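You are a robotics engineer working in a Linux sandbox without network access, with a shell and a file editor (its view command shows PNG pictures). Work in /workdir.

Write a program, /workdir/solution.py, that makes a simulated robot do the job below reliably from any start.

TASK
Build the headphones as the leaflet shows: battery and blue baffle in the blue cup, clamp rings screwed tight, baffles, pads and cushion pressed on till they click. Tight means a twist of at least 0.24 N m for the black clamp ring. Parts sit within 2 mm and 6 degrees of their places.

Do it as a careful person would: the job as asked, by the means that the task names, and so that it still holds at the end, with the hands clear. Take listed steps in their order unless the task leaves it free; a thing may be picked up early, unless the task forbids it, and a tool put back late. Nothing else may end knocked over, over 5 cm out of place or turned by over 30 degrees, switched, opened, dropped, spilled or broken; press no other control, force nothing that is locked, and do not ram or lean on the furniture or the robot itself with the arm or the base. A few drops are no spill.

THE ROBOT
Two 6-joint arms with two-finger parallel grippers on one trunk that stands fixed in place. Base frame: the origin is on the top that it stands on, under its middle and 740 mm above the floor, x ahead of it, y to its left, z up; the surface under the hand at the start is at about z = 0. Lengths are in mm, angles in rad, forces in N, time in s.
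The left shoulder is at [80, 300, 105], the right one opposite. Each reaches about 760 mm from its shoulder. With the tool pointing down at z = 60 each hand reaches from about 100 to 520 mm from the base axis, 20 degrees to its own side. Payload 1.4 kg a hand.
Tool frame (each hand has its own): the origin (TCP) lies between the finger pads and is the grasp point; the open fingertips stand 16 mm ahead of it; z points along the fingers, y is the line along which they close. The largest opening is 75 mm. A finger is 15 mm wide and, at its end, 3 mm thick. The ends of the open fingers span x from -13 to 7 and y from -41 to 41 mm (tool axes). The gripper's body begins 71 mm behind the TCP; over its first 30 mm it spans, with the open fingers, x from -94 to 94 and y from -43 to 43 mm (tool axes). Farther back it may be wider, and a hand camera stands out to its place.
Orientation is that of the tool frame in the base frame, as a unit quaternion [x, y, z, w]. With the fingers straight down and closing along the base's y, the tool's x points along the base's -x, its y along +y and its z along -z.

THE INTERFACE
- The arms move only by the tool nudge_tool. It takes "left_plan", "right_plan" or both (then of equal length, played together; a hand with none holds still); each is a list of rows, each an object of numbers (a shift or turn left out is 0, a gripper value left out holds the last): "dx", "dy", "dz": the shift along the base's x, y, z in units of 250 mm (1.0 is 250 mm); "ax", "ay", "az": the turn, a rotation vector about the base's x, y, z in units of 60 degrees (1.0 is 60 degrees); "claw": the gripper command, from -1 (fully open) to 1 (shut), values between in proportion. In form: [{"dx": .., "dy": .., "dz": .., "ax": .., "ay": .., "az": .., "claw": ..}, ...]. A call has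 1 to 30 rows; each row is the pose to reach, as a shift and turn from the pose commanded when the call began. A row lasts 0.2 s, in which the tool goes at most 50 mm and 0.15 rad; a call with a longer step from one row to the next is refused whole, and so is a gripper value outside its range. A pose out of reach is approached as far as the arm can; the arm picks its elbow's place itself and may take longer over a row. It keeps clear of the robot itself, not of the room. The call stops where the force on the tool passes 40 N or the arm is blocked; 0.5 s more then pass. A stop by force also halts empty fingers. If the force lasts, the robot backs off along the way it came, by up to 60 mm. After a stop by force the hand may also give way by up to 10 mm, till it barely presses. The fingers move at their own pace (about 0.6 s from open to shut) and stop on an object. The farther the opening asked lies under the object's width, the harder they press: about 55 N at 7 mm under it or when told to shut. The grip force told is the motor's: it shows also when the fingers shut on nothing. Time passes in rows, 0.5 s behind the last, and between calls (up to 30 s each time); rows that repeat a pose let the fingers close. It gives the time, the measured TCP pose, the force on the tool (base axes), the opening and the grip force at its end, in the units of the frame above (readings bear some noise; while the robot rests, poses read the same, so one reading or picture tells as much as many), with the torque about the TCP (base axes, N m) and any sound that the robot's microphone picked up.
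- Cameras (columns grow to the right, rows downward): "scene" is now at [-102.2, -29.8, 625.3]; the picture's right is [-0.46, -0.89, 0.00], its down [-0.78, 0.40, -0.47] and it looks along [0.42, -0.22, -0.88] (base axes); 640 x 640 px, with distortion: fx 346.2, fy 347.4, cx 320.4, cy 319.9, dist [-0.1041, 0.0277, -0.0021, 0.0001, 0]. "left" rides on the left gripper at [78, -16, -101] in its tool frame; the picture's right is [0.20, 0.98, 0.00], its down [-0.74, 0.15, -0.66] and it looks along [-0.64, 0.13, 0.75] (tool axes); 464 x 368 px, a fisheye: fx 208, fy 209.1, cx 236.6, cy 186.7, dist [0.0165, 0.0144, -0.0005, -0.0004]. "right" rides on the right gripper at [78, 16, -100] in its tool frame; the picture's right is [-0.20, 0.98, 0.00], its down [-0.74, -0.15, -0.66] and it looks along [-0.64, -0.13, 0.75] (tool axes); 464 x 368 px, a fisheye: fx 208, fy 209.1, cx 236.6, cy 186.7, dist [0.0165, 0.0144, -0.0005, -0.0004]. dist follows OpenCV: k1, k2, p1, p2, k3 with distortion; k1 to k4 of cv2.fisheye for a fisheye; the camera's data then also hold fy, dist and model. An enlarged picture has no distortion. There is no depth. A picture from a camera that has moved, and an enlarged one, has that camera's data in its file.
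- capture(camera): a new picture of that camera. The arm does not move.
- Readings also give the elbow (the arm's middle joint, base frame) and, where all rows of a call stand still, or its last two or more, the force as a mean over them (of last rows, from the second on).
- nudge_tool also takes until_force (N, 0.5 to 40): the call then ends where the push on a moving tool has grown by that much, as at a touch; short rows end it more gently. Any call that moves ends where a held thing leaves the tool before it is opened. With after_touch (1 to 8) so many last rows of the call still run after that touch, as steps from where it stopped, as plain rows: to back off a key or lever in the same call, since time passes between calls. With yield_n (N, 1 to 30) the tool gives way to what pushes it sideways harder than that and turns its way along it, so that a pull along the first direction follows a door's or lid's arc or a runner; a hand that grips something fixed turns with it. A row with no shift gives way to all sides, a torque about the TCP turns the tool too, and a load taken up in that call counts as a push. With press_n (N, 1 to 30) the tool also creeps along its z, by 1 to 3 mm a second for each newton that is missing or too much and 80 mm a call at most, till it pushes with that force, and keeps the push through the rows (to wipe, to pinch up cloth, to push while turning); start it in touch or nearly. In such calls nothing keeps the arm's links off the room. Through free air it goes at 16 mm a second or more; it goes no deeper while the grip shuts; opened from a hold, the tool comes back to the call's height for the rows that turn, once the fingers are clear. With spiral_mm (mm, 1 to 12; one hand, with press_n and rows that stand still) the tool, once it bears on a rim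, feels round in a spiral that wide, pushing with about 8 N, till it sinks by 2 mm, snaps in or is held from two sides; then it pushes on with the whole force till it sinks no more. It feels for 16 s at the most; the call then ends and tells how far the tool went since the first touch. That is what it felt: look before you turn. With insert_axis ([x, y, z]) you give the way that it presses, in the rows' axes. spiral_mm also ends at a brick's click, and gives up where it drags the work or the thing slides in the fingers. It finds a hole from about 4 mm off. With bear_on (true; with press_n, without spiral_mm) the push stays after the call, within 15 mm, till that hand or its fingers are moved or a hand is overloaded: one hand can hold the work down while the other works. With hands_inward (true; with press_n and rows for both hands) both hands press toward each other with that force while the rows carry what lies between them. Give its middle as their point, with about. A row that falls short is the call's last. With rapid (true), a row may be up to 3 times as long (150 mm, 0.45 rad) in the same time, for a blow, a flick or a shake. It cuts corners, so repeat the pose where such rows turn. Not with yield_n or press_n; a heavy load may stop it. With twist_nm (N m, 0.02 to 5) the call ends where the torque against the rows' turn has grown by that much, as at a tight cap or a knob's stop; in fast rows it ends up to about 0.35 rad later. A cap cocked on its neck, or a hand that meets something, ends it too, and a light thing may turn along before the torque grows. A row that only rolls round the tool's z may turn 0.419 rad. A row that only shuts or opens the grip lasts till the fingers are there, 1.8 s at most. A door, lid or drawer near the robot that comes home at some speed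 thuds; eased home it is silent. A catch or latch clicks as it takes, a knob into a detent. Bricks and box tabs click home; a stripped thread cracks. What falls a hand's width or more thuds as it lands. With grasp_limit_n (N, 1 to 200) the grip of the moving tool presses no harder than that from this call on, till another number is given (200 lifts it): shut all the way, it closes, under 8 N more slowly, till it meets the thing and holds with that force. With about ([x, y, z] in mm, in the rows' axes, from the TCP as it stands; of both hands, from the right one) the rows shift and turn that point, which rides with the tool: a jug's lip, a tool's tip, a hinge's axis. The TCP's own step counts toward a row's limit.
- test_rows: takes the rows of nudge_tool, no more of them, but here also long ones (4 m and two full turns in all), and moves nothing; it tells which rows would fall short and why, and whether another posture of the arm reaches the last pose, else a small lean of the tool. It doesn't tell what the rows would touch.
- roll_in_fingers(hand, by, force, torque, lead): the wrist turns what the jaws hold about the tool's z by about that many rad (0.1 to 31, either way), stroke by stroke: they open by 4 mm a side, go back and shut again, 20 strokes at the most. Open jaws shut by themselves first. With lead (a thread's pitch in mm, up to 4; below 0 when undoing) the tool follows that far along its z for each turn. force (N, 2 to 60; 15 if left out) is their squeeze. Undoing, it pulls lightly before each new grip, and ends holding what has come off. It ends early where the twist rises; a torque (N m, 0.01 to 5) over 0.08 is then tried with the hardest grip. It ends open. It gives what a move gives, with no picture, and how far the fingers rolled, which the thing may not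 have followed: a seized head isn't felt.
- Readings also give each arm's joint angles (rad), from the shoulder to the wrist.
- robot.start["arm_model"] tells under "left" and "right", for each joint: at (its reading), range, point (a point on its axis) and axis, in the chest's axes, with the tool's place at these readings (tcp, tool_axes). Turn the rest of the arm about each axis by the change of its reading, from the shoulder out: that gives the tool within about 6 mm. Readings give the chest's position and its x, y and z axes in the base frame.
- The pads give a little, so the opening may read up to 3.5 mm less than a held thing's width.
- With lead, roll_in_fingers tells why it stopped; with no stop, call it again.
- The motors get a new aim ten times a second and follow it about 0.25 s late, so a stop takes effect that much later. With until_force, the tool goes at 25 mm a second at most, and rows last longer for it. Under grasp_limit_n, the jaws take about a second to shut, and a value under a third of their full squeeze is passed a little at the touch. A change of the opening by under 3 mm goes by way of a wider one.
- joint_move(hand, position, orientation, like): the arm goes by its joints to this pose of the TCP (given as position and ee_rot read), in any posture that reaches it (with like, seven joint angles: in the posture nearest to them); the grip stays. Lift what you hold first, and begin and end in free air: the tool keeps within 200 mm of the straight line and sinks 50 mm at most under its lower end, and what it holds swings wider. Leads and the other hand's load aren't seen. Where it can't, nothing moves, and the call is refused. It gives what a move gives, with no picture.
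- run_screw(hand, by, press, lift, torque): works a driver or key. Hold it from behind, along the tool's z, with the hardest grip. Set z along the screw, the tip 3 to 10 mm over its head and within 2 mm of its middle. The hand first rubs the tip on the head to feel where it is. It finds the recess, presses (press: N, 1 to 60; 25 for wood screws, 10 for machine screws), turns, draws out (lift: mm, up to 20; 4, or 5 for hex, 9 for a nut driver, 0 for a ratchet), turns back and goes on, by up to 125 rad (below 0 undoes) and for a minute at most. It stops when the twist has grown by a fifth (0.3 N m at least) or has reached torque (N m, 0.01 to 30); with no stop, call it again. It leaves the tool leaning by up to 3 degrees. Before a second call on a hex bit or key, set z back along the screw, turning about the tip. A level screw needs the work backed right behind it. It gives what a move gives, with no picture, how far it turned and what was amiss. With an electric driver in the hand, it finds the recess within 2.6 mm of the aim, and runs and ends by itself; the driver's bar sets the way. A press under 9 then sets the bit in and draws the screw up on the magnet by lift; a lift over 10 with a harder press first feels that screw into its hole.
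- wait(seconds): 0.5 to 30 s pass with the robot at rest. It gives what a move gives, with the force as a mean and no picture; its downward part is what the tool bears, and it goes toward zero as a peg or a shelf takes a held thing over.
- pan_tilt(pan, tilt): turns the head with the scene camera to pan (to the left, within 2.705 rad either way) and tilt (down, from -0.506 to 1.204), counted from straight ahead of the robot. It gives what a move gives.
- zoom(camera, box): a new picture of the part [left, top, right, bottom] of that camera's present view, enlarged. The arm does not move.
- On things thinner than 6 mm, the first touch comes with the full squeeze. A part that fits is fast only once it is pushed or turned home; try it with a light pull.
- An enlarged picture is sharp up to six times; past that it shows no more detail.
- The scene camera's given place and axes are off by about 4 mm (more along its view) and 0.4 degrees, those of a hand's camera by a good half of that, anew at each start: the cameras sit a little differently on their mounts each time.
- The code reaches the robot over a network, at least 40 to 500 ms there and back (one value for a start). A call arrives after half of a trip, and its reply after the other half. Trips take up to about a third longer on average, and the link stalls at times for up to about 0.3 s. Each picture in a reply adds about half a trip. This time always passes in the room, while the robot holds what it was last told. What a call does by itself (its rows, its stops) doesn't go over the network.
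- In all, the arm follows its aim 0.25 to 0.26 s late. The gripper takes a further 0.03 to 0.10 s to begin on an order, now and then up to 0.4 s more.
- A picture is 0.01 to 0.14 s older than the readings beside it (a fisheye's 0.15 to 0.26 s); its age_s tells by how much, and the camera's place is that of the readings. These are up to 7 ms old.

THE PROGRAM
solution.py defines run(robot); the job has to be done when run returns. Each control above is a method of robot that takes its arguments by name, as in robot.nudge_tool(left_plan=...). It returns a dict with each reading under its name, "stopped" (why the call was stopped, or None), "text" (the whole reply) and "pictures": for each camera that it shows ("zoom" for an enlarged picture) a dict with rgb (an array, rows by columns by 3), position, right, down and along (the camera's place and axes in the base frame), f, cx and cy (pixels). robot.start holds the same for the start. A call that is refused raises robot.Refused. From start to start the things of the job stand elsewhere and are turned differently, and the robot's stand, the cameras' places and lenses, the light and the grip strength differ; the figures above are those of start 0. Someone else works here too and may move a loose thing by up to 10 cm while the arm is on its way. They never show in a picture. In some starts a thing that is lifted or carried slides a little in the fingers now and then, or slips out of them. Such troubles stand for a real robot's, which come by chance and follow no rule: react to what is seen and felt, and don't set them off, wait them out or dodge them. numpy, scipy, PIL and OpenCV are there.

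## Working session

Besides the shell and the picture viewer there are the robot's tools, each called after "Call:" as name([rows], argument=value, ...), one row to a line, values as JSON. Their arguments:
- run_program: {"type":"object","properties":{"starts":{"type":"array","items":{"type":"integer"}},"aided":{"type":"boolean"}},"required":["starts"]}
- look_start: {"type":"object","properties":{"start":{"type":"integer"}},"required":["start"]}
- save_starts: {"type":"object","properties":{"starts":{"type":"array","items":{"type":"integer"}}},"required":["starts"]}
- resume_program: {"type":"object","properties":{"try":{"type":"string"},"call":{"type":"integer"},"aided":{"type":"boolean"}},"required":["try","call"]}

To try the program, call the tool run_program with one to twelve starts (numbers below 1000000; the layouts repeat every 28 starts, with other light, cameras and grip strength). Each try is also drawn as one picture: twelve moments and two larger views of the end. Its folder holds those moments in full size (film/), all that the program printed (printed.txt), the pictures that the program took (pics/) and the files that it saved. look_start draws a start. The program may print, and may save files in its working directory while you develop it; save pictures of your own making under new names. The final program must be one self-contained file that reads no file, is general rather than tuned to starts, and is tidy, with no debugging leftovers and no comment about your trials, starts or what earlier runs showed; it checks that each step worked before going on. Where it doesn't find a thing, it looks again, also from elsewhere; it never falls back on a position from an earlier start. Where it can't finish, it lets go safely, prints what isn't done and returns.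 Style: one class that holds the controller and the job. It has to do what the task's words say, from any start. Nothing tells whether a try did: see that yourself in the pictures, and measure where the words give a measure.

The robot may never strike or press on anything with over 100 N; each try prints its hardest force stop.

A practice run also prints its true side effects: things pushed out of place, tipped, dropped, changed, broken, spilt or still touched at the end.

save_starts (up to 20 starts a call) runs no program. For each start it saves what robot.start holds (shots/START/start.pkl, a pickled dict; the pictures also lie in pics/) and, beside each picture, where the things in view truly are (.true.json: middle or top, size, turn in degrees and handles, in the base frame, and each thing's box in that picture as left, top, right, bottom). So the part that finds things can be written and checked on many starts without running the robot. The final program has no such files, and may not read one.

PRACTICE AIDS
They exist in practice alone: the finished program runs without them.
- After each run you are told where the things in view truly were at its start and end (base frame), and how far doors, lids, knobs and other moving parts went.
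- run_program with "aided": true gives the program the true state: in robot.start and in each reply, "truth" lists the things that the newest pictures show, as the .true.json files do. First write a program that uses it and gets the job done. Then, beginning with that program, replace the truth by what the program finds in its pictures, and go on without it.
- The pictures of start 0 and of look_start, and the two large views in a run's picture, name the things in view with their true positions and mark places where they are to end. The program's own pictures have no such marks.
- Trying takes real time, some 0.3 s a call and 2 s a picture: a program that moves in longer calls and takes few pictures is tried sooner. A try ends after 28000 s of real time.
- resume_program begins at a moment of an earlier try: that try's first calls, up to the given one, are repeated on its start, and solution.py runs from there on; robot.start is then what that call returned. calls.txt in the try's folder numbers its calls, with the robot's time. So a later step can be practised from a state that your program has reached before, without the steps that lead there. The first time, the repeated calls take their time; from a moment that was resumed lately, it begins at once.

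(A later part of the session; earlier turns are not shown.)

Call:
run_program(starts=[113,114,115,116,117,118,121,122,125,128,136,138], aided=true)

```text
start 113: the program ran to its end; ended at 1367 s after 741 calls; force stops 0; side effects: none; picture: runs/037_start113/film.png
truly, at the start (base frame, mm): pouch battery middle [178.0, 215.0, 17.0], turned -86.0 degrees; radio module middle [154.0, -13.0, 17.0], turned 163.0 degrees; felt disc middle [126.0, 67.0, 11.0], turned 17.0 degrees; gold driver middle [162.0, 457.0, 20.0], turned 62.0 degrees; steel grille middle [258.0, 353.0, 19.0], turned -90.0 degrees; felt disc middle [352.0, -332.0, 16.0], turned -66.0 degrees; gold driver middle [261.0, -323.0, 20.0], turned 28.0 degrees; steel grille middle [258.0, -223.0, 19.0], turned -90.0 degrees; blue baffle middle [268.0, 253.0, 18.0], turned -90.0 degrees; black clamp ring middle [357.0, 455.0, 20.0], turned 118.0 degrees; brown ear pad middle [409.0, 319.0, 27.0], turned 91.0 degrees; red baffle middle [141.0, -127.0, 18.0], turned 145.0 degrees; black clamp ring middle [506.0, -283.0, 8.0], turned 28.0 degrees; brown ear pad middle [384.0, -125.0, 27.0], turned -90.0 degrees; headband cushion middle [392.0, -253.0, 28.0], turned 30.0 degrees; grey work board middle [300.0, 65.0, 16.0], turned -90.0 degrees
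truly, at the end (base frame, mm): black clamp ring middle [237.0, 132.0, 47.0], turned -71.0 degrees; brown ear pad middle [237.0, 132.0, 53.0], turned 33.0 degrees; black clamp ring middle [240.0, 0.0, 47.0], turned 57.0 degrees; brown ear pad middle [240.0, 0.0, 53.0], turned -43.0 degrees; headband cushion middle [412.0, 69.0, 28.0], turned -89.0 degrees; headphone frame middle [308.0, 67.0, 28.0], turned -89.0 degrees; grey work board middle [300.0, 65.0, 16.0], turned -90.0 degrees
The headphones are built.

start 114: the program ran to its end; ended at 1616 s after 813 calls; force stops 0; side effects: none; picture: runs/037_start114/film.png
truly, at the start (base frame, mm): pouch battery middle [228.0, 215.0, 17.0], turned -86.0 degrees; radio module middle [376.0, -297.0, 17.0], turned 75.0 degrees; felt disc middle [159.0, 228.0, 4.0], turned 141.0 degrees; gold driver middle [321.0, 276.0, 20.0], turned -94.0 degrees; steel grille middle [308.0, 353.0, 19.0], turned -90.0 degrees; felt disc middle [59.0, -142.0, 4.0], turned -51.0 degrees; gold driver middle [454.0, -211.0, 20.0], turned -102.0 degrees; steel grille middle [308.0, -223.0, 19.0], turned -90.0 degrees; blue baffle middle [171.0, 39.0, 14.0], turned -140.0 degrees; black clamp ring middle [429.0, 387.0, 20.0], turned -70.0 degrees; brown ear pad middle [424.0, 269.0, 27.0], turned 31.0 degrees; red baffle middle [234.0, -137.0, 18.0], turned -11.0 degrees; black clamp ring middle [537.0, -204.0, 14.0], turned -144.0 degrees; brown ear pad middle [481.0, -348.0, 23.0], turned -147.0 degrees; headband cushion middle [332.0, -354.0, 20.0], turned -128.0 degrees; headphone frame middle [358.0, 65.0, 28.0], turned -90.0 degrees
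truly, at the end (base frame, mm): gold driver middle [287.0, 130.0, 43.0], turned -120.0 degrees; steel grille middle [287.0, 130.0, 49.0], turned -167.0 degrees; gold driver middle [291.0, -1.0, 43.0], turned 5.0 degrees; steel grille middle [291.0, -2.0, 49.0], turned -147.0 degrees; black clamp ring middle [287.0, 130.0, 47.0], turned 124.0 degrees; brown ear pad middle [287.0, 130.0, 53.0], turned -25.0 degrees; black clamp ring middle [291.0, -2.0, 47.0], turned 137.0 degrees; brown ear pad middle [291.0, -2.0, 53.0], turned 51.0 degrees; headband cushion middle [463.0, 70.0, 28.0], turned -88.0 degrees; headphone frame middle [359.0, 67.0, 28.0], turned -88.0 degrees; grey work board middle [350.0, 65.0, 16.0], turned -90.0 degrees
The headphones are built.

start 115: the program ran to its end; ended at 1157 s after 661 calls; force stops 0; side effects: none; picture: runs/037_start115/film.png
truly, at the start (base frame, mm): pouch battery middle [228.0, 15.0, 17.0], turned -86.0 degrees; radio module middle [134.0, -433.0, 5.0], turned -144.0 degrees; felt disc middle [130.0, 10.0, 4.0], turned -33.0 degrees; gold driver middle [267.0, 260.0, 20.0], turned 119.0 degrees; steel grille middle [308.0, 153.0, 19.0], turned -90.0 degrees; felt disc middle [151.0, -280.0, 4.0], turned -17.0 degrees; gold driver middle [415.0, -437.0, 20.0], turned 141.0 degrees; steel grille middle [308.0, -423.0, 19.0], turned -90.0 degrees; blue baffle middle [318.0, 53.0, 18.0], turned -90.0 degrees; black clamp ring middle [471.0, 190.0, 20.0], turned 77.0 degrees; brown ear pad middle [434.0, 55.0, 27.0], turned -90.0 degrees; red baffle middle [299.0, -329.0, 18.0], turned 162.0 degrees; black clamp ring middle [517.0, -503.0, 17.0], turned 119.0 degrees; brown ear pad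 middle [434.0, -325.0, 27.0], turned -90.0 degrees; headband cushion middle [382.0, -540.0, 27.0], turned -90.0 degrees; headphone frame middle [358.0, -135.0, 28.0], turned -90.0 degrees
truly, at the end (base frame, mm): gold driver middle [289.0, -70.0, 43.0], turned -7.0 degrees; steel grille middle [288.0, -70.0, 49.0], turned -176.0 degrees; gold driver middle [288.0, -203.0, 43.0], turned 119.0 degrees; steel grille middle [288.0, -203.0, 49.0], turned -107.0 degrees; blue baffle middle [288.0, -70.0, 40.0], turned 115.0 degrees; black clamp ring middle [288.0, -70.0, 47.0], turned -3.0 degrees; brown ear pad middle [288.0, -70.0, 53.0], turned -122.0 degrees; red baffle middle [288.0, -202.0, 40.0], turned 137.0 degrees; black clamp ring middle [288.0, -202.0, 47.0], turned 75.0 degrees; brown ear pad middle [288.0, -202.0, 53.0], turned -47.0 degrees; headband cushion middle [462.0, -137.0, 28.0], turned -91.0 degrees; headphone frame middle [358.0, -137.0, 28.0], turned -90.0 degrees; grey work board middle [350.0, -135.0, 16.0], turned -90.0 degrees
The headphones are built.

start 116: the program ran to its end; ended at 1426 s after 790 calls; force stops 0; side effects: none; picture: runs/037_start116/film.png
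truly, at the start (base frame, mm): pouch battery middle [228.0, 215.0, 17.0], turned -86.0 degrees; radio module middle [140.0, -44.0, 5.0], turned -41.0 degrees; felt disc middle [215.0, 294.0, 16.0], turned 149.0 degrees; gold driver middle [361.0, 441.0, 20.0], turned -140.0 degrees; steel grille middle [308.0, 353.0, 19.0], turned -90.0 degrees; felt disc middle [127.0, -162.0, 4.0], turned 55.0 degrees; gold driver middle [422.0, -326.0, 20.0], turned 92.0 degrees; steel grille middle [308.0, -223.0, 19.0], turned -90.0 degrees; blue baffle middle [169.0, 112.0, 13.0], turned 61.0 degrees; black clamp ring middle [297.0, 280.0, 20.0], turned -76.0 degrees; brown ear pad middle [487.0, 382.0, 27.0], turned 172.0 degrees; red baffle middle [318.0, -123.0, 18.0], turned -90.0 degrees; black clamp ring middle [265.0, -320.0, 20.0], turned 73.0 degrees; brown ear pad middle [434.0, -125.0, 27.0], turned -90.0 degrees; headband cushion middle [495.0, -256.0, 28.0], turned -92.0 degrees; headphone frame middle [358.0, 65.0, 28.0], turned -90.0 degrees
truly, at the end (base frame, mm): brown ear pad middle [287.0, 132.0, 53.0], turned -172.0 degrees; black clamp ring middle [289.0, 0.0, 47.0], turned -33.0 degrees; brown ear pad middle [289.0, 0.0, 53.0], turned -45.0 degrees; headband cushion middle [462.0, 69.0, 28.0], turned -89.0 degrees; headphone frame middle [358.0, 67.0, 28.0], turned -89.0 degrees; grey work board middle [350.0, 65.0, 16.0], turned -90.0 degrees
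The headphones are built.

start 117: the program ran to its end; ended at 248 s after 158 calls; force stops 0; side effects: none; picture: runs/037_start117/film.png
truly, at the start (base frame, mm): radio module middle [257.0, -15.0, 17.0], turned 45.0 degrees; felt disc middle [29.0, 566.0, 4.0], turned 98.0 degrees; gold driver middle [129.0, 210.0, 13.0], turned 119.0 degrees; steel grille middle [258.0, 503.0, 19.0], turned -90.0 degrees; felt disc middle [276.0, -182.0, 16.0], turned -21.0 degrees; gold driver middle [369.0, -124.0, 20.0], turned -27.0 degrees; steel grille middle [258.0, -73.0, 19.0], turned -90.0 degrees; blue baffle middle [268.0, 403.0, 18.0], turned -90.0 degrees; black clamp ring middle [208.0, 608.0, 20.0], turned -124.0 degrees; brown ear pad middle [384.0, 405.0, 27.0], turned -90.0 degrees; red baffle middle [-11.0, 142.0, 6.0], turned 109.0 degrees; black clamp ring middle [498.0, -159.0, 8.0], turned -29.0 degrees; brown ear pad middle [384.0, 25.0, 27.0], turned -90.0 degrees; headband cushion middle [492.0, -94.0, 17.0], turned 149.0 degrees; grey work board middle [300.0, 215.0, 16.0], turned -90.0 degrees; headphone frame middle [308.0, 215.0, 28.0], turned -90.0 degrees
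truly, at the end (base frame, mm): pouch battery middle [236.0, 277.0, 21.0], turned -88.0 degrees; radio module middle [257.0, -15.0, 17.0], turned 45.0 degrees; felt disc middle [29.0, 566.0, 4.0], turned 98.0 degrees; gold driver middle [129.0, 210.0, 13.0], turned 119.0 degrees; steel grille middle [258.0, 503.0, 19.0], turned -90.0 degrees; felt disc middle [276.0, -182.0, 16.0], turned -21.0 degrees; gold driver middle [369.0, -124.0, 20.0], turned -27.0 degrees; steel grille middle [258.0, -73.0, 19.0], turned -90.0 degrees; blue baffle middle [268.0, 403.0, 18.0], turned -90.0 degrees; black clamp ring middle [208.0, 608.0, 20.0], turned -124.0 degrees; brown ear pad middle [384.0, 405.0, 27.0], turned -90.0 degrees; brown ear pad middle [384.0, 25.0, 27.0], turned -90.0 degrees; headband cushion middle [492.0, -94.0, 17.0], turned 149.0 degrees; headphone frame middle [307.0, 215.0, 28.0], turned -90.0 degrees; grey work board middle [300.0, 215.0, 16.0], turned -90.0 degrees; headphone leaflet middle [583.0, 245.0, 133.0], turned -91.0 degrees

start 118: the program ran to its end; ended at 1248 s after 695 calls; force stops 0; side effects: none; picture: runs/037_start118/film.png
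truly, at the start (base frame, mm): pouch battery middle [228.0, 165.0, 17.0], turned -86.0 degrees; radio module middle [176.0, -54.0, 11.0], turned -64.0 degrees; felt disc middle [330.0, 411.0, 16.0], turned 176.0 degrees; gold driver middle [402.0, 412.0, 20.0], turned 145.0 degrees; steel grille middle [308.0, 303.0, 19.0], turned -90.0 degrees; felt disc middle [129.0, -219.0, 4.0], turned -125.0 degrees; gold driver middle [226.0, -375.0, 20.0], turned 118.0 degrees; steel grille middle [308.0, -273.0, 19.0], turned -90.0 degrees; blue baffle middle [318.0, 203.0, 18.0], turned -90.0 degrees; black clamp ring middle [140.0, 164.0, 8.0], turned 132.0 degrees; brown ear pad middle [434.0, 205.0, 27.0], turned -90.0 degrees; red baffle middle [255.0, -165.0, 18.0], turned -109.0 degrees; black clamp ring middle [309.0, -388.0, 19.0], turned -153.0 degrees; brown ear pad middle [434.0, -175.0, 27.0], turned -90.0 degrees; headband cushion middle [459.0, -368.0, 28.0], turned 39.0 degrees; headphone frame middle [358.0, 15.0, 28.0], turned -90.0 degrees
truly, at the end (base frame, mm): gold driver middle [286.0, 80.0, 43.0], turned 64.0 degrees; steel grille middle [287.0, 81.0, 49.0], turned -163.0 degrees; gold driver middle [292.0, -51.0, 43.0], turned -144.0 degrees; steel grille middle [291.0, -52.0, 49.0], turned -121.0 degrees; blue baffle middle [287.0, 80.0, 40.0], turned -115.0 degrees; black clamp ring middle [287.0, 80.0, 47.0], turned 81.0 degrees; brown ear pad middle [287.0, 80.0, 53.0], turned -147.0 degrees; red baffle middle [292.0, -52.0, 40.0], turned -122.0 degrees; black clamp ring middle [292.0, -52.0, 47.0], turned 47.0 degrees; brown ear pad middle [292.0, -52.0, 53.0], turned -71.0 degrees; headband cushion middle [463.0, 21.0, 28.0], turned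 -87.0 degrees; headphone frame middle [359.0, 17.0, 28.0], turned -88.0 degrees
The headphones are built.

start 121: the program ran to its end; ended at 176 s after 116 calls; force stops 0; side effects: none; picture: runs/037_start121/film.png
truly, at the start (base frame, mm): pouch battery middle [228.0, 315.0, 17.0], turned -86.0 degrees; radio module middle [214.0, 142.0, 17.0], turned -92.0 degrees; felt disc middle [178.0, 214.0, 12.0], turned -78.0 degrees; gold driver middle [249.0, 522.0, 20.0], turned 23.0 degrees; steel grille middle [308.0, 453.0, 19.0], turned -90.0 degrees; felt disc middle [138.0, 12.0, 4.0], turned -168.0 degrees; gold driver middle [179.0, -138.0, 13.0], turned -166.0 degrees; steel grille middle [308.0, -123.0, 19.0], turned -90.0 degrees; blue baffle middle [63.0, 447.0, 6.0], turned -45.0 degrees; black clamp ring middle [335.0, 338.0, 20.0], turned 93.0 degrees; brown ear pad middle [419.0, 468.0, 27.0], turned -103.0 degrees; red baffle middle [318.0, -23.0, 18.0], turned -90.0 degrees; black clamp ring middle [400.0, -151.0, 20.0], turned -76.0 degrees; brown ear pad middle [434.0, -25.0, 27.0], turned -90.0 degrees; headband cushion middle [468.0, -212.0, 28.0], turned 88.0 degrees; headphone frame middle [358.0, 165.0, 28.0], turned -90.0 degrees
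truly, at the end (base frame, mm): pouch battery middle [287.0, 233.0, 21.0], turned -90.0 degrees; radio module middle [214.0, 142.0, 17.0], turned -92.0 degrees; felt disc middle [178.0, 214.0, 12.0], turned -78.0 degrees; gold driver middle [249.0, 522.0, 20.0], turned 23.0 degrees; steel grille middle [308.0, 453.0, 19.0], turned -90.0 degrees; felt disc middle [138.0, 12.0, 4.0], turned -168.0 degrees; gold driver middle [179.0, -138.0, 13.0], turned -166.0 degrees; steel grille middle [308.0, -123.0, 19.0], turned -90.0 degrees; black clamp ring middle [335.0, 338.0, 20.0], turned 93.0 degrees; brown ear pad middle [419.0, 468.0, 27.0], turned -103.0 degrees; red baffle middle [318.0, -23.0, 18.0], turned -90.0 degrees; black clamp ring middle [400.0, -151.0, 20.0], turned -76.0 degrees; brown ear pad middle [434.0, -25.0, 27.0], turned -90.0 degrees; headband cushion middle [468.0, -212.0, 28.0], turned 88.0 degrees; headphone frame middle [358.0, 165.0, 28.0], turned -90.0 degrees; grey work board middle [350.0, 165.0, 16.0], turned -90.0 degrees

start 122: the program ran to its end; ended at 1256 s after 688 calls; force stops 0; side effects: none; picture: runs/037_start122/film.png
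truly, at the start (base frame, mm): pouch battery middle [228.0, 315.0, 17.0], turned -86.0 degrees; radio module middle [205.0, 7.0, 17.0], turned 149.0 degrees; felt disc middle [252.0, 513.0, 16.0], turned -95.0 degrees; gold driver middle [156.0, 493.0, 8.0], turned -28.0 degrees; steel grille middle [308.0, 453.0, 19.0], turned -90.0 degrees; felt disc middle [248.0, -240.0, 14.0], turned -160.0 degrees; gold driver middle [312.0, -44.0, 20.0], turned -116.0 degrees; steel grille middle [308.0, -123.0, 19.0], turned -90.0 degrees; blue baffle middle [101.0, 111.0, 6.0], turned 98.0 degrees; black clamp ring middle [424.0, 489.0, 20.0], turned 57.0 degrees; brown ear pad middle [431.0, 374.0, 27.0], turned 81.0 degrees; red baffle middle [381.0, -249.0, 14.0], turned -95.0 degrees; black clamp ring middle [168.0, -157.0, 14.0], turned 112.0 degrees; brown ear pad middle [438.0, -109.0, 27.0], turned -144.0 degrees; headband cushion middle [489.0, -251.0, 16.0], turned -180.0 degrees; headphone frame middle [358.0, 165.0, 28.0], turned -90.0 degrees
truly, at the end (base frame, mm): gold driver middle [286.0, 230.0, 43.0], turned -158.0 degrees; steel grille middle [287.0, 230.0, 49.0], turned 180.0 degrees; steel grille middle [290.0, 98.0, 49.0], turned -82.0 degrees; black clamp ring middle [287.0, 230.0, 47.0], turned -133.0 degrees; brown ear pad middle [287.0, 230.0, 53.0], turned 82.0 degrees; black clamp ring middle [290.0, 98.0, 47.0], turned 80.0 degrees; brown ear pad middle [290.0, 98.0, 53.0], turned -67.0 degrees; headband cushion middle [462.0, 168.0, 28.0], turned -88.0 degrees; headphone frame middle [358.0, 165.0, 28.0], turned -89.0 degrees
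The headphones are built.

start 125: the program ran to its end; ended at 461 s after 239 calls; force stops 0; side effects: none; picture: runs/037_start125/film.png
truly, at the start (base frame, mm): pouch battery middle [228.0, 215.0, 17.0], turned -86.0 degrees; radio module middle [140.0, 129.0, 5.0], turned -147.0 degrees; felt disc middle [419.0, 453.0, 16.0], turned 153.0 degrees; steel grille middle [308.0, 353.0, 19.0], turned -90.0 degrees; felt disc middle [276.0, -128.0, 16.0], turned 148.0 degrees; gold driver middle [168.0, 32.0, 8.0], turned -15.0 degrees; steel grille middle [308.0, -223.0, 19.0], turned -90.0 degrees; blue baffle middle [318.0, 253.0, 18.0], turned -90.0 degrees; black clamp ring middle [158.0, 208.0, 8.0], turned 53.0 degrees; brown ear pad middle [434.0, 255.0, 27.0], turned -90.0 degrees; red baffle middle [596.0, -258.0, 6.0], turned -63.0 degrees; black clamp ring middle [174.0, -131.0, 15.0], turned 45.0 degrees; brown ear pad middle [434.0, -125.0, 27.0], turned -90.0 degrees; headband cushion middle [441.0, -294.0, 28.0], turned -100.0 degrees; headphone frame middle [358.0, 65.0, 28.0], turned -90.0 degrees; grey work board middle [350.0, 65.0, 16.0], turned -90.0 degrees
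truly, at the end (base frame, mm): felt disc middle [286.0, 131.0, 28.0], turned 124.0 degrees; steel grille middle [308.0, 353.0, 19.0], turned -90.0 degrees; felt disc middle [287.0, -1.0, 28.0], turned -152.0 degrees; gold driver middle [168.0, 32.0, 8.0], turned -15.0 degrees; steel grille middle [308.0, -223.0, 19.0], turned -90.0 degrees; blue baffle middle [318.0, 253.0, 18.0], turned -90.0 degrees; black clamp ring middle [158.0, 208.0, 8.0], turned 53.0 degrees; brown ear pad middle [434.0, 255.0, 27.0], turned -90.0 degrees; red baffle middle [596.0, -258.0, 6.0], turned -63.0 degrees; black clamp ring middle [174.0, -131.0, 15.0], turned 45.0 degrees; brown ear pad middle [434.0, -125.0, 27.0], turned -90.0 degrees; headband cushion middle [441.0, -294.0, 28.0], turned -100.0 degrees; headphone frame middle [358.0, 65.0, 28.0], turned -90.0 degrees; grey work board middle [350.0, 65.0, 16.0], turned -90.0 degrees; headphone leaflet middle [633.0, 80.0, 133.0], turned -90.0 degrees

start 128: the program ran to its end; ended at 1447 s after 743 calls; force stops 0; side effects: none; picture: runs/037_start128/film.png
truly, at the start (base frame, mm): pouch battery middle [228.0, 315.0, 17.0], turned -86.0 degrees; radio module middle [292.0, -232.0, 17.0], turned 46.0 degrees; felt disc middle [251.0, 560.0, 16.0], turned 90.0 degrees; steel grille middle [308.0, 453.0, 19.0], turned -90.0 degrees; felt disc middle [215.0, -207.0, 16.0], turned 74.0 degrees; gold driver middle [243.0, -32.0, 20.0], turned -127.0 degrees; steel grille middle [308.0, -123.0, 19.0], turned -90.0 degrees; blue baffle middle [147.0, 172.0, 6.0], turned 180.0 degrees; black clamp ring middle [498.0, 456.0, 20.0], turned -149.0 degrees; brown ear pad middle [368.0, 344.0, 27.0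], turned 10.0 degrees; red baffle middle [138.0, -74.0, 6.0], turned -18.0 degrees; black clamp ring middle [357.0, -253.0, 15.0], turned -174.0 degrees; brown ear pad middle [434.0, -25.0, 27.0], turned -90.0 degrees; headband cushion middle [539.0, -225.0, 15.0], turned 93.0 degrees; headphone frame middle [358.0, 165.0, 28.0], turned -90.0 degrees; grey work board middle [350.0, 165.0, 16.0], turned -90.0 degrees
truly, at the end (base frame, mm): steel grille middle [286.0, 230.0, 49.0], turned -179.0 degrees; steel grille middle [290.0, 98.0, 49.0], turned -124.0 degrees; black clamp ring middle [286.0, 230.0, 47.0], turned 100.0 degrees; brown ear pad middle [286.0, 230.0, 53.0], turned 12.0 degrees; black clamp ring middle [290.0, 98.0, 47.0], turned -169.0 degrees; brown ear pad middle [290.0, 98.0, 53.0], turned -59.0 degrees; headband cushion middle [462.0, 169.0, 28.0], turned -88.0 degrees; headphone frame middle [358.0, 166.0, 28.0], turned -88.0 degrees
The headphones are built.

start 136: the program ran to its end; ended at 422 s after 215 calls; force stops 0; side effects: none; picture: runs/037_start136/film.png
truly, at the start (base frame, mm): pouch battery middle [228.0, 215.0, 17.0], turned -86.0 degrees; radio module middle [308.0, -106.0, 17.0], turned -53.0 degrees; gold driver middle [278.0, 419.0, 20.0], turned -66.0 degrees; steel grille middle [308.0, 353.0, 19.0], turned -90.0 degrees; felt disc middle [6.0, -148.0, 4.0], turned 17.0 degrees; gold driver middle [540.0, -197.0, 8.0], turned 30.0 degrees; steel grille middle [308.0, -223.0, 19.0], turned -90.0 degrees; blue baffle middle [130.0, 177.0, 6.0], turned 164.0 degrees; black clamp ring middle [454.0, 398.0, 20.0], turned -41.0 degrees; brown ear pad middle [434.0, 255.0, 27.0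], turned -90.0 degrees; red baffle middle [176.0, 52.0, 14.0], turned 178.0 degrees; black clamp ring middle [140.0, -121.0, 8.0], turned 69.0 degrees; brown ear pad middle [367.0, -346.0, 25.0], turned 143.0 degrees; headband cushion middle [226.0, -322.0, 28.0], turned -66.0 degrees; headphone frame middle [358.0, 65.0, 28.0], turned -90.0 degrees; grey work board middle [350.0, 65.0, 16.0], turned -90.0 degrees
truly, at the end (base frame, mm): pouch battery middle [288.0, 131.0, 20.0], turned -90.0 degrees; radio module middle [288.0, -1.0, 20.0], turned -90.0 degrees; felt disc middle [141.0, 348.0, 4.0], turned -94.0 degrees; felt disc middle [287.0, -1.0, 28.0], turned -44.0 degrees; gold driver middle [540.0, -197.0, 8.0], turned 30.0 degrees; steel grille middle [308.0, -223.0, 19.0], turned -90.0 degrees; brown ear pad middle [434.0, 255.0, 27.0], turned -90.0 degrees; red baffle middle [176.0, 52.0, 14.0], turned 178.0 degrees; black clamp ring middle [140.0, -121.0, 8.0], turned 69.0 degrees; brown ear pad middle [367.0, -346.0, 25.0], turned 143.0 degrees; headband cushion middle [226.0, -322.0, 28.0], turned -66.0 degrees; headphone frame middle [358.0, 65.0, 28.0], turned -90.0 degrees; grey work board middle [350.0, 65.0, 16.0], turned -90.0 degrees

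start 138: the program ran to its end; ended at 1333 s after 754 calls; force stops 0; side effects: none; picture: runs/037_start138/film.png
truly, at the start (base frame, mm): pouch battery middle [228.0, 315.0, 17.0], turned -86.0 degrees; radio module middle [234.0, -56.0, 17.0], turned -123.0 degrees; felt disc middle [284.0, 538.0, 16.0], turned 35.0 degrees; gold driver middle [136.0, 442.0, 8.0], turned 49.0 degrees; steel grille middle [308.0, 453.0, 19.0], turned -90.0 degrees; felt disc middle [61.0, -116.0, 4.0], turned -57.0 degrees; gold driver middle [354.0, -228.0, 20.0], turned -65.0 degrees; steel grille middle [308.0, -123.0, 19.0], turned -90.0 degrees; blue baffle middle [308.0, 333.0, 18.0], turned 90.0 degrees; black clamp ring middle [180.0, 542.0, 16.0], turned -36.0 degrees; brown ear pad middle [435.0, 461.0, 27.0], turned 99.0 degrees; red baffle middle [242.0, -227.0, 18.0], turned -138.0 degrees; black clamp ring middle [165.0, -49.0, 14.0], turned 169.0 degrees; brown ear pad middle [137.0, 47.0, 15.0], turned -7.0 degrees; headband cushion middle [514.0, -245.0, 17.0], turned -128.0 degrees; headphone frame middle [358.0, 165.0, 28.0], turned -90.0 degrees
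truly, at the end (base frame, mm): brown ear pad middle [286.0, 230.0, 53.0], turned 101.0 degrees; brown ear pad middle [290.0, 98.0, 53.0], turned 25.0 degrees; headband cushion middle [462.0, 168.0, 28.0], turned -88.0 degrees; headphone frame middle [358.0, 166.0, 28.0], turned -89.0 degrees
The headphones are built.
```

```bash
cd /workdir; for s in 117 121 125 136; do echo "=== $s"; grep -v " fix . .* True" runs/037_start$s/log.txt | sed 's/\.0,/,/g; s/\.0)/)/g; s/\.0]/]/g; s/  */ /g; s/\. / /g; s/\[ /[/g' | grep -v "^ *File\|^ *[~^]\+ *$" | tail -n 48 | grep "^\[" | cut -c1-190; done
```

```text
=== 117
[78 123] SLID [0.4 -0.1 -0.4 -0.1 -0.5 -0 ]
[78 123] off 0.74 [0.2 1.2 4.2 0.7 -0.1 0.2]
[81 131] off 0.73 [0.8 -1 1.7 -0.1 -0.2 0.2]
[84 140] off 0.82 [0.8 -0.7 1.7 -0.4 -0.1 -0 ]
[87 148] off 0.72 [-1.2 -0.5 4.6 -0.5 0 -0.4]
[88 149] SETBACK the battery does not go into its place []
[93 156] SLID [-0.7 1.2 1.1 -0.2 -0.8 0 ]
[108 174] see battery left 0.87 [5.6 6.5 -13.1 0.5 -0.2 -0.3] tilt 0 dz -9.7
[108 174] option left cost 1.3 pick 0.0 pitch 0.00 at [325 481 17.] stop None
[110 177] see battery left 0.70 [-3.1 -3.2 -1.8 -0 -0 -0.7] tilt 0 dz -1.8
[114 182] held 0.45 [-2.4 0.2 -1.9 0.7 -0 -0.5] 24.7
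[118 186] SLID [0.9 -0.5 2.5 -0.4 5.3 0.5]
[118 186] off 0.26 [-0.3 -0.6 10 -5.1 0.5 -0.6]
[120 189] off 0.59 [-0.3 -0.3 8.8 -0.2 -0.2 -0.2]
[122 196] SLID [0.6 0.5 0.2 -0.3 -3.7 -0.1]
[122 196] off 0.43 [-1.5 -1.7 -0.1 3.5 0.6 0.2]
[125 205] off 0.85 [0.3 2 -1 0.1 0.4 -0.1]
[128 213] off 0.93 [0.1 0 -1.1 0 0.2 -0.2]
[133 219] EXAMINE battery False 0.32 [-0.2 -1.6 -2.6 -2.3 -0 1.6] [([236, 277, 21], 5)]
[137 224] EXAMINE battery False 0.47 [2 -2.9 -3 -4.2 -0.4 1.7] [([236, 277, 21], 5)]
[137 224] SETBACK no way for the arm to get there ['approach', 'approach']
[141 228] EXAMINE battery False 0.22 [2.2 -2.8 -3.4 -5.7 -1.1 1.3] [([236, 277, 21], 5)]
[141 228] SETBACK no way for the arm to get there ['approach', 'approach']
[145 232] EXAMINE battery False 0.22 [2.3 -2.9 -3.3 -6.5 -1.8 1.2] [([236, 277, 21], 5)]
[145 232] SETBACK no way for the arm to get there ['approach', 'approach']
[149 236] EXAMINE battery False 0.45 [2.2 -2.9 -3.1 -6.9 -2.4 0.9] [([236, 277, 21], 5)]
[149 236] SETBACK no way for the arm to get there ['approach', 'approach']
[153 239] EXAMINE battery False 0.19 [2.1 -3 -2.9 -7.4 -2.8 0.8] [([236, 277, 21], 5)]
[153 239] SETBACK no way for the arm to get there ['approach', 'approach']
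[157 243] EXAMINE battery False 0.19 [2.2 -3 -3 -7.9 -3.4 0.5] [([236, 277, 21], 5)]
[157 243] SETBACK no way for the arm to get there ['approach', 'approach']
[157 243] .hold@pose(turn=(pi,0,0)))),'at',middle(part).round(),'stop',None if stop is None else stop[:3,3].round()); return r
[157 243] END cpu 59 [('battery', 'blue')]
=== 121
[0 0] STEP prepare cpu 1
[5 3] frame [365.33 159.53] -0.20 0.92
[12 13] frame [366.62 163.08] -0.21 0.94
[15 20] fingers left True [-0.03 0.26 1.19] 0.96
[19 25] fingers left True [0 0 0.] 0.96
[23 30] fingers left True [0 0 0.] 0.96
[31 44] fingers right True [1.49 3.02 -2.77] 0.71
[36 55] fingers right True [-0.06 -0.11 0.3 ] 0.75
[41 60] fingers right True [-0 0.02 0.01] 0.90
[53 68] survey 7 views; missing {} [('blue baffle', 1.3)]
[54 96] STEP assemble battery blue cpu 43
[59 105] see battery left 0.83 [-3 -0.9 -1.6 -0.2 1.4 1.3] tilt 0 dz -1.3
[59 105] option left cost 1.5 pick 0.4 pitch 0.00 at [235 312 17.] stop None
[61 107] see battery left 0.72 [-0.1 -1.7 -4.1 -3.8 0.4 0.1] tilt 4 dz -5.3
[66 113] held 0.86 [-1.3 3.5 -0.3 -1.4 -0.1 0.1] 24.8
[70 115] off 0.90 [0.1 0.4 14.1 -0.1 0.3 0.4]
[72 117] off 0.86 [-0.2 0.5 7.6 -0.1 0.2 0.3]
[74 124] off 0.95 [-0.6 0.2 -0.5 0.1 0.3 0.1]
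[79 130] EXAMINE battery False 0.74 [-2.2 2.7 1.6 -2.4 0.3 -0.1] [([286, 235, 23], 0)]
[83 134] EXAMINE battery False 0.48 [-2 3.5 2.5 -0.5 -0.7 0.1] [([286, 235, 23], 0)]
[87 140] see battery left 0.76 [-0.7 -1.4 0.3 0.5 0.7 -0.3] tilt 0 dz 2.7
[87 140] option left cost 1.4 pick 0.3 pitch 0.00 at [293 232 22.] stop None
[89 141] see battery left 0.80 [-0.5 0.2 -0.4 -1.6 0.6 -0.3] tilt 2 dz 1.8
[94 147] held 0.83 [-2.8 0.4 1.5 -1 -2.1 -0.2] 24.8
[98 148] off 0.87 [0 1.1 13.3 0 -0.1 0.5]
[100 150] off 0.82 [-0.2 1.3 8.2 0.2 0.4 -0.1]
[102 157] off 0.75 [-0.3 -0.5 -1.8 -0.2 0.1 -0.1]
[107 163] EXAMINE battery False 0.65 [-0.2 1.3 -0.4 2.3 -0.2 -0.1] [([287, 233, 21], 5)]
[111 167] EXAMINE battery False 0.68 [0.4 1.8 0 -0 0 -0.4] [([287, 233, 21], 5)]
[115 173] see battery left 1.00 [-0.7 -7.3 -6.1 0 0 -0.1] tilt 0 dz -6.1
[115 173] ~~~~~~~~~~~~~^^
[115 173] END cpu 50 [('battery', 'blue')]
=== 125
[102 204] STEP assemble module red cpu 42
[140 302] survey 14 views; missing {} [('module', 1.19)]
[144 314] see module left 0.86 [-0.5 -0.6 0.5 0.3 -0.3 -89.3] tilt 0 dz 0.6
[147 317] see module left 0.76 [0 0.2 0.6 0 0 0.2] tilt 0 dz 0.6
[147 317] option left cost 1.5 pick 0.5 pitch 0.00 at [146 125 5.] stop None
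[149 318] see module left 0.70 [0.5 -0.5 -0.5 -2.2 0.1 -0.2] tilt 2 dz -1.2
[153 324] held 0.86 [0.4 0.8 -1.1 -0.5 0.6 0.4] 22.9
[157 328] off 0.88 [-0.8 1.7 15 0.3 0.1 -0.5]
[159 331] off 0.88 [0.1 1.2 8.6 0 0.1 -0.4]
[161 338] off 0.91 [0.2 0.3 -0.1 -0.3 0.1 0 ]
[166 345] EXAMINE module True 0.95 [0.1 0.2 -0 0 0 0.6] [([288, -1, 20], 0)]
[167 347] STEP assemble felt red cpu 81
[173 359] see felt right 0.94 [16.4 -4.7 -2.9 -1.2 -4.9 0 ] tilt 0 dz -1.1
[173 359] option right cost 0.3 pick 0.1 pitch 0.00 at [300 -135 16.] stop None
[175 361] see felt right 0.68 [31.9 -11.5 11.4 -1.8 6.5 -0 ] tilt 7 dz 8.9
[175 361] SETBACK the felt has moved []
[182 368] see felt right 0.97 [11.2 1.8 -4.7 1.8 -6.6 0 ] tilt 0 dz -2.2
[182 368] option right cost 0.3 pick 0.1 pitch 0.00 at [343 -145 16.] stop None
[184 371] see felt right 0.95 [0.6 1.8 -2.2 -0 0 0 ] tilt 0 dz -2.2
[188 376] held 0.99 [0.4 0.1 -0.2 0.1 0.8 0 ] 42.7
[192 381] off 0.76 [1.1 0.2 17.9 0.2 0 0 ]
[194 384] off 0.97 [-0.7 -0.4 10.9 -0 0.1 0 ]
[197 394] off 0.92 [-1 -0 -0.4 -0.1 0.1 0 ]
[202 401] EXAMINE felt True 0.93 [-1.1 -0.3 -0 -0 -0 0 ] [([287, -1, 28], 0)]
[203 403] STEP assemble felt blue cpu 85
[209 414] see felt left 0.98 [-4.8 0.7 -0.5 0.2 0.1 -0 ] tilt 0 dz -0.5
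[209 414] option left cost 0.3 pick 0.1 pitch 0.00 at [423 454 16.] stop None
[211 416] see felt left 0.95 [-0.3 1.6 0.1 0 -0 0 ] tilt 0 dz 0.1
[216 423] held 0.90 [0.3 -0.1 -0.4 -0.5 -0.1 0 ] 41.9
[220 428] SLID [0.2 -0.1 -0.5 0.5 -0.4 0 ]
[220 428] off 0.74 [-0.8 -0.4 19.1 -0.8 -0.3 -0 ]
[222 430] off 0.76 [-1.6 0.6 10.1 0.1 0.5 -0 ]
[225 441] SLID [-1.6 0.6 0.2 0.2 6.3 -0 ]
[225 441] off 0.58 [-0 0.7 0 -0.1 6.5 0 ]
[230 448] EXAMINE felt False 0.67 [-0.1 0.5 -1 -1.1 5.6 0 ] [([286, 131, 28], 0)]
[234 452] EXAMINE felt False 0.68 [-1.3 -0.1 0.8 3.9 6.4 0 ] [([286, 131, 28], 0)]
[238 457] see felt left 0.70 [2.5 1.3 -1.4 -3.2 0.3 0.4] tilt 7 dz -3.1
[238 457] ~~~~~~~~~~~~~^^
[238 457] END cpu 89 [('felt', 'blue')]
=== 136
[118 235] see felt right 0.95 [-10.9 3.2 1.9 -3.3 -2.2 -0 ] tilt 0 dz 3.4
[118 235] option right cost 2.0 pick 1.8 pitch 0.00 at [-6 -141 4.] stop None
[120 237] see felt right 0.93 [-0.4 -0.2 3.4 0 0 0 ] tilt 0 dz 3.4
[125 244] held 0.89 [-0.3 -1.7 -0.3 0.3 -0.6 0 ] 42.1
[127 251] ! nudge_tool None {'right hand out of reach, approached as far as the arm can': "row 15 (row 15: the arm would meet the robot's body; short by 5.0 mm and 0.0 rad)"}
[127 251] SETBACK the right arm stopped short: out of reach ['insert', 'bring', 'travel', 'follow', 'follow']
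[152 301] see felt right 0.88 [-0.4 0 0 -0.4 0.3 -0 ] tilt 0 dz 0.4
[152 301] option right cost 0.2 pick 0.0 pitch 0.00 at [230 -136 16.] stop None
[154 303] see felt right 0.86 [-0.1 -0.2 0.8 -0 0 -0 ] tilt 0 dz 0.8
[160 311] held 0.96 [-0.9 0.3 -0.9 -0.8 -0.2 0 ] 42.3
[164 315] SLID [0.3 0.1 -0.4 -0.2 -0.6 0 ]
[164 315] off 0.73 [-0.4 -1.9 17.2 0.4 0 -0 ]
[166 317] off 0.76 [0.9 2.2 14 0.6 -0.1 -0 ]
[169 328] off 0.78 [-0.7 -0 0.3 0.1 0.2 0 ]
[174 334] EXAMINE felt True 0.89 [-0.6 0.3 0 0 -0 0 ] [([287, -1, 28], 0)]
[175 336] STEP assemble felt blue cpu 77
[181 352] see felt left 1.00 [-6.7 10.7 2.6 1.7 -0.3 -0 ] tilt 0 dz 3.3
[182 352] ! test left hand would fall short: row 7 (row 7: the arm would meet the robot's body; short by 11.0 mm and 0.0 rad; no clear posture reaches the last pose from here; i
[182 352] SETBACK no way for the arm to get there ['approach', 'approach']
[189 365] see felt left 1.00 [-0.8 0.8 3.3 -0 0 0 ] tilt 0 dz 3.3
[189 365] SETBACK no way for the arm to get there ['approach', 'approach']
[194 375] see felt left 1.00 [0.1 -0 3.6 -0 -0 0 ] tilt 0 dz 3.6
[194 375] SETBACK no way for the arm to get there ['approach', 'approach']
[199 386] see felt left 1.00 [-0.3 -0.6 3.1 0 0 -0 ] tilt 0 dz 3.1
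[199 386] SETBACK no way for the arm to get there ['approach', 'approach']
[204 396] see felt left 1.00 [0.2 -0.1 3.2 -0 -0 0 ] tilt 0 dz 3.2
[204 396] SETBACK no way for the arm to get there ['approach', 'approach']
[209 406] see felt left 1.00 [0.3 0 3.2 0 0 -0 ] tilt 0 dz 3.2
[209 406] SETBACK no way for the arm to get there ['approach', 'approach']
[214 416] see felt left 1.00 [0.1 0.6 3.3 0 -0 -0 ] tilt 0 dz 3.3
[214 416] SETBACK no way for the arm to get there ['approach', 'approach']
[214 416] .hold@pose(turn=(pi,0,0)))),'at',middle(part).round(),'stop',None if stop is None else stop[:3,3].round()); return r
[214 416] END cpu 115 [('felt', 'blue')]
```

```bash
cd /workdir; export PYTHONPATH=$PYTHONPATH:dev; grep -A30 Traceback runs/037_start121/log.txt | tail -n 22 | cut -c1-170; grep -A30 Traceback runs/037_start125/log.txt | tail -n 6 | cut -c1-170; V=xxx dev/st 037_start117 'prepare' 30 130;  V=xxx dev/st 037_start117 'battery' 26 130; ls runs/037_start117/v* | tr '\n' ' ' | sed 's/runs.037_start117.//g'
```

```text
[0 0] STEP prepare cpu 1
[5 3] frame [234.24 517 ] -7.49 0.10
[6 3] frame [301.51 217.98] -0.10 0.88
[13 14] frame [299.69 214.48] -0.10 0.87
[16 20] fingers left True [2.81 -2.43 -0.46] 0.93
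[17 20] fix W blue True 0.72 385 [-8.3 2 2 ] 4.9 F [0.2 -0.1 -0 ]
[18 20] fix c blue True 0.87 284 [-0.2 -0.4 -2.1] 0.4 F [0.2 -0 -0.2]
[20 25] fingers left True [0 0 0.] 0.93
[21 25] fix W red True 0.75 366 [0.3 0.6 0.9] 0.2 F [0.2 -0 -0.1]
[22 25] fix c red True 0.92 320 [0.3 -0.3 -1.5] 0.1 F [0.2 -0.1 -0.2]
[24 31] fingers left True [0 0 0.] 0.93
[25 31] fix W blue True 0.76 329 [0.4 -0.6 0.2] 0.1 F [0.2 -0.1 -0.2]
[26 31] fix c blue True 0.95 343 [-0.2 -0.7 -1.2] 0.1 F [0.2 -0 -0.2]
[32 45] fingers right True [4.46 -0.29 -4.58] 0.67
[33 45] fix W red True 0.82 358 [-25.6 14.6 -3.7] 6.7 F [0.3 -0.1 -0.1]
[34 45] fix c red True 0.94 353 [1.8 1.8 -0.7] 0.3 F [0.4 -0.1 0.5]
[37 51] fingers right True [-0.25 -0.18 0.54] 0.94
[38 51] fix W blue True 0.72 387 [-2.4 0.2 -1.4] 0.4 F [0.3 -0.1 0.5]
[39 51] fix c blue True 0.91 275 [0 -0.1 -1.4] 0.3 F [0.4 -0 0.5]
[41 56] fingers right True [0 0 0.] 0.94
[42 56] fix W red True 0.75 404 [-0.3 0.1 3.3] 0.6 F [0.4 0 0.7]
[43 56] fix c red True 0.95 394 [0.1 1.1 -0.2] 0.4 F [0.4 -0 0.7]
[56 88] survey 8 views; missing {} []
[57 91] STEP assemble battery blue cpu 34
[61 95] see battery left 0.80 [-0.7 0.5 0.6 -0.7 0.6 1.5] tilt 0 dz 0.9
[61 95] option left cost 3.0 pick 1.7 pitch 0.00 at [170 366 17.] stop None
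[63 98] see battery left 0.68 [-0.6 0.6 -0.4 1.7 0 0 ] tilt 2 dz -0.9
[67 103] held 0.70 [0.1 -0.4 -1.6 0.2 0.7 0.1] 25.0
[70 105] fix W blue True 0.79 313 [-1.2 0.1 -0.3] 0.2 F [0.4 -0 0.6]
[71 105] fix c blue True 0.81 195 [0 -0.3 -0.8] 0.1 F [0.4 -0 0.6]
[71 105] off 0.76 [-2.9 -1.2 12.4 -0.1 0.1 -0.1]
[73 107] fix c blue True 0.83 193 [-0.1 -0.8 -0.4] 0.1 F [0.4 -0 0.6]
[73 107] off 0.76 [-2.1 -0.3 5.8 0 0.9 -0.2]
[75 114] fix c blue True 0.81 184 [-0.3 -0.3 -0.3] 0.1 F [0.5 0.1 0.5]
[75 114] SLID [0.4 -0.8 -0.8 -1.3 1.6 -1 ]
[75 114] off 0.74 [0.6 -0.8 1.3 -1.8 1.4 1.2]
[78 123] fix c blue True 0.82 194 [-0 0.2 -0.5] 0.1 F [0.5 -0 0.6]
[78 123] SLID [0.4 -0.1 -0.4 -0.1 -0.5 -0 ]
[78 123] off 0.74 [0.2 1.2 4.2 0.7 -0.1 0.2]
[81 131] fix c blue True 0.82 184 [0.3 -0.5 -0.4] 0.1 F [0.3 0.3 0.5]
[81 131] off 0.73 [0.8 -1 1.7 -0.1 -0.2 0.2]
[84 140] fix c blue True 0.82 184 [0.8 0.3 0.1] 0.1 F [-0.1 0.2 0.7]
[84 140] off 0.82 [0.8 -0.7 1.7 -0.4 -0.1 -0 ]
[87 148] fix c blue True 0.80 187 [0.8 -0.1 -0 ] 0.1 F [-0.6 0.4 0.8]
[87 148] off 0.72 [-1.2 -0.5 4.6 -0.5 0 -0.4]
[88 149] SETBACK the battery does not go into its place []
[93 156] SLID [-0.7 1.2 1.1 -0.2 -0.8 0 ]
[103 169] fix W blue True 0.79 448 [0.3 0.5 0.6] 0.2 F [-0.6 0.4 1 ]
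[104 169] fix c blue True 0.92 312 [0.4 -0.2 -1 ] 0.1 F [-0.7 0.4 1 ]
v017_fix.jpg v018_fix.jpg v021_fix.jpg v022_fix.jpg v025_fix.jpg v026_fix.jpg v033_fix.jpg v034_fix.jpg v038_fix.jpg v039_fix.jpg v042_fix.jpg v043_fix.jpg v061_see.jpg v063_see.jpg v067_held.jpg v070_fix.jpg v071_sight.jpg v073_sight.jpg v075_sight.jpg v078_sight.jpg v081_sight.jpg v084_sight.jpg v087_sight.jpg v103_fix.jpg v104_fix.jpg v108_see.jpg v110_see.jpg v114_held.jpg v117_fix.jpg v118_sight.jpg v120_sight.jpg v122_sight.jpg v125_sight.jpg v128_sight.jpg v133_exam.jpg v133_fix.jpg v136_fix.jpg v137_exam.jpg v137_fix.jpg v140_fix.jpg v141_exam.jpg v141_fix.jpg v144_fix.jpg v145_exam.jpg v145_fix.jpg v148_fix.jpg v149_exam.jpg v149_fix.jpg v152_fix.jpg v153_exam.jpg v153_fix.jpg v156_fix.jpg v157_exam.jpg v157_fix.jpg 
```

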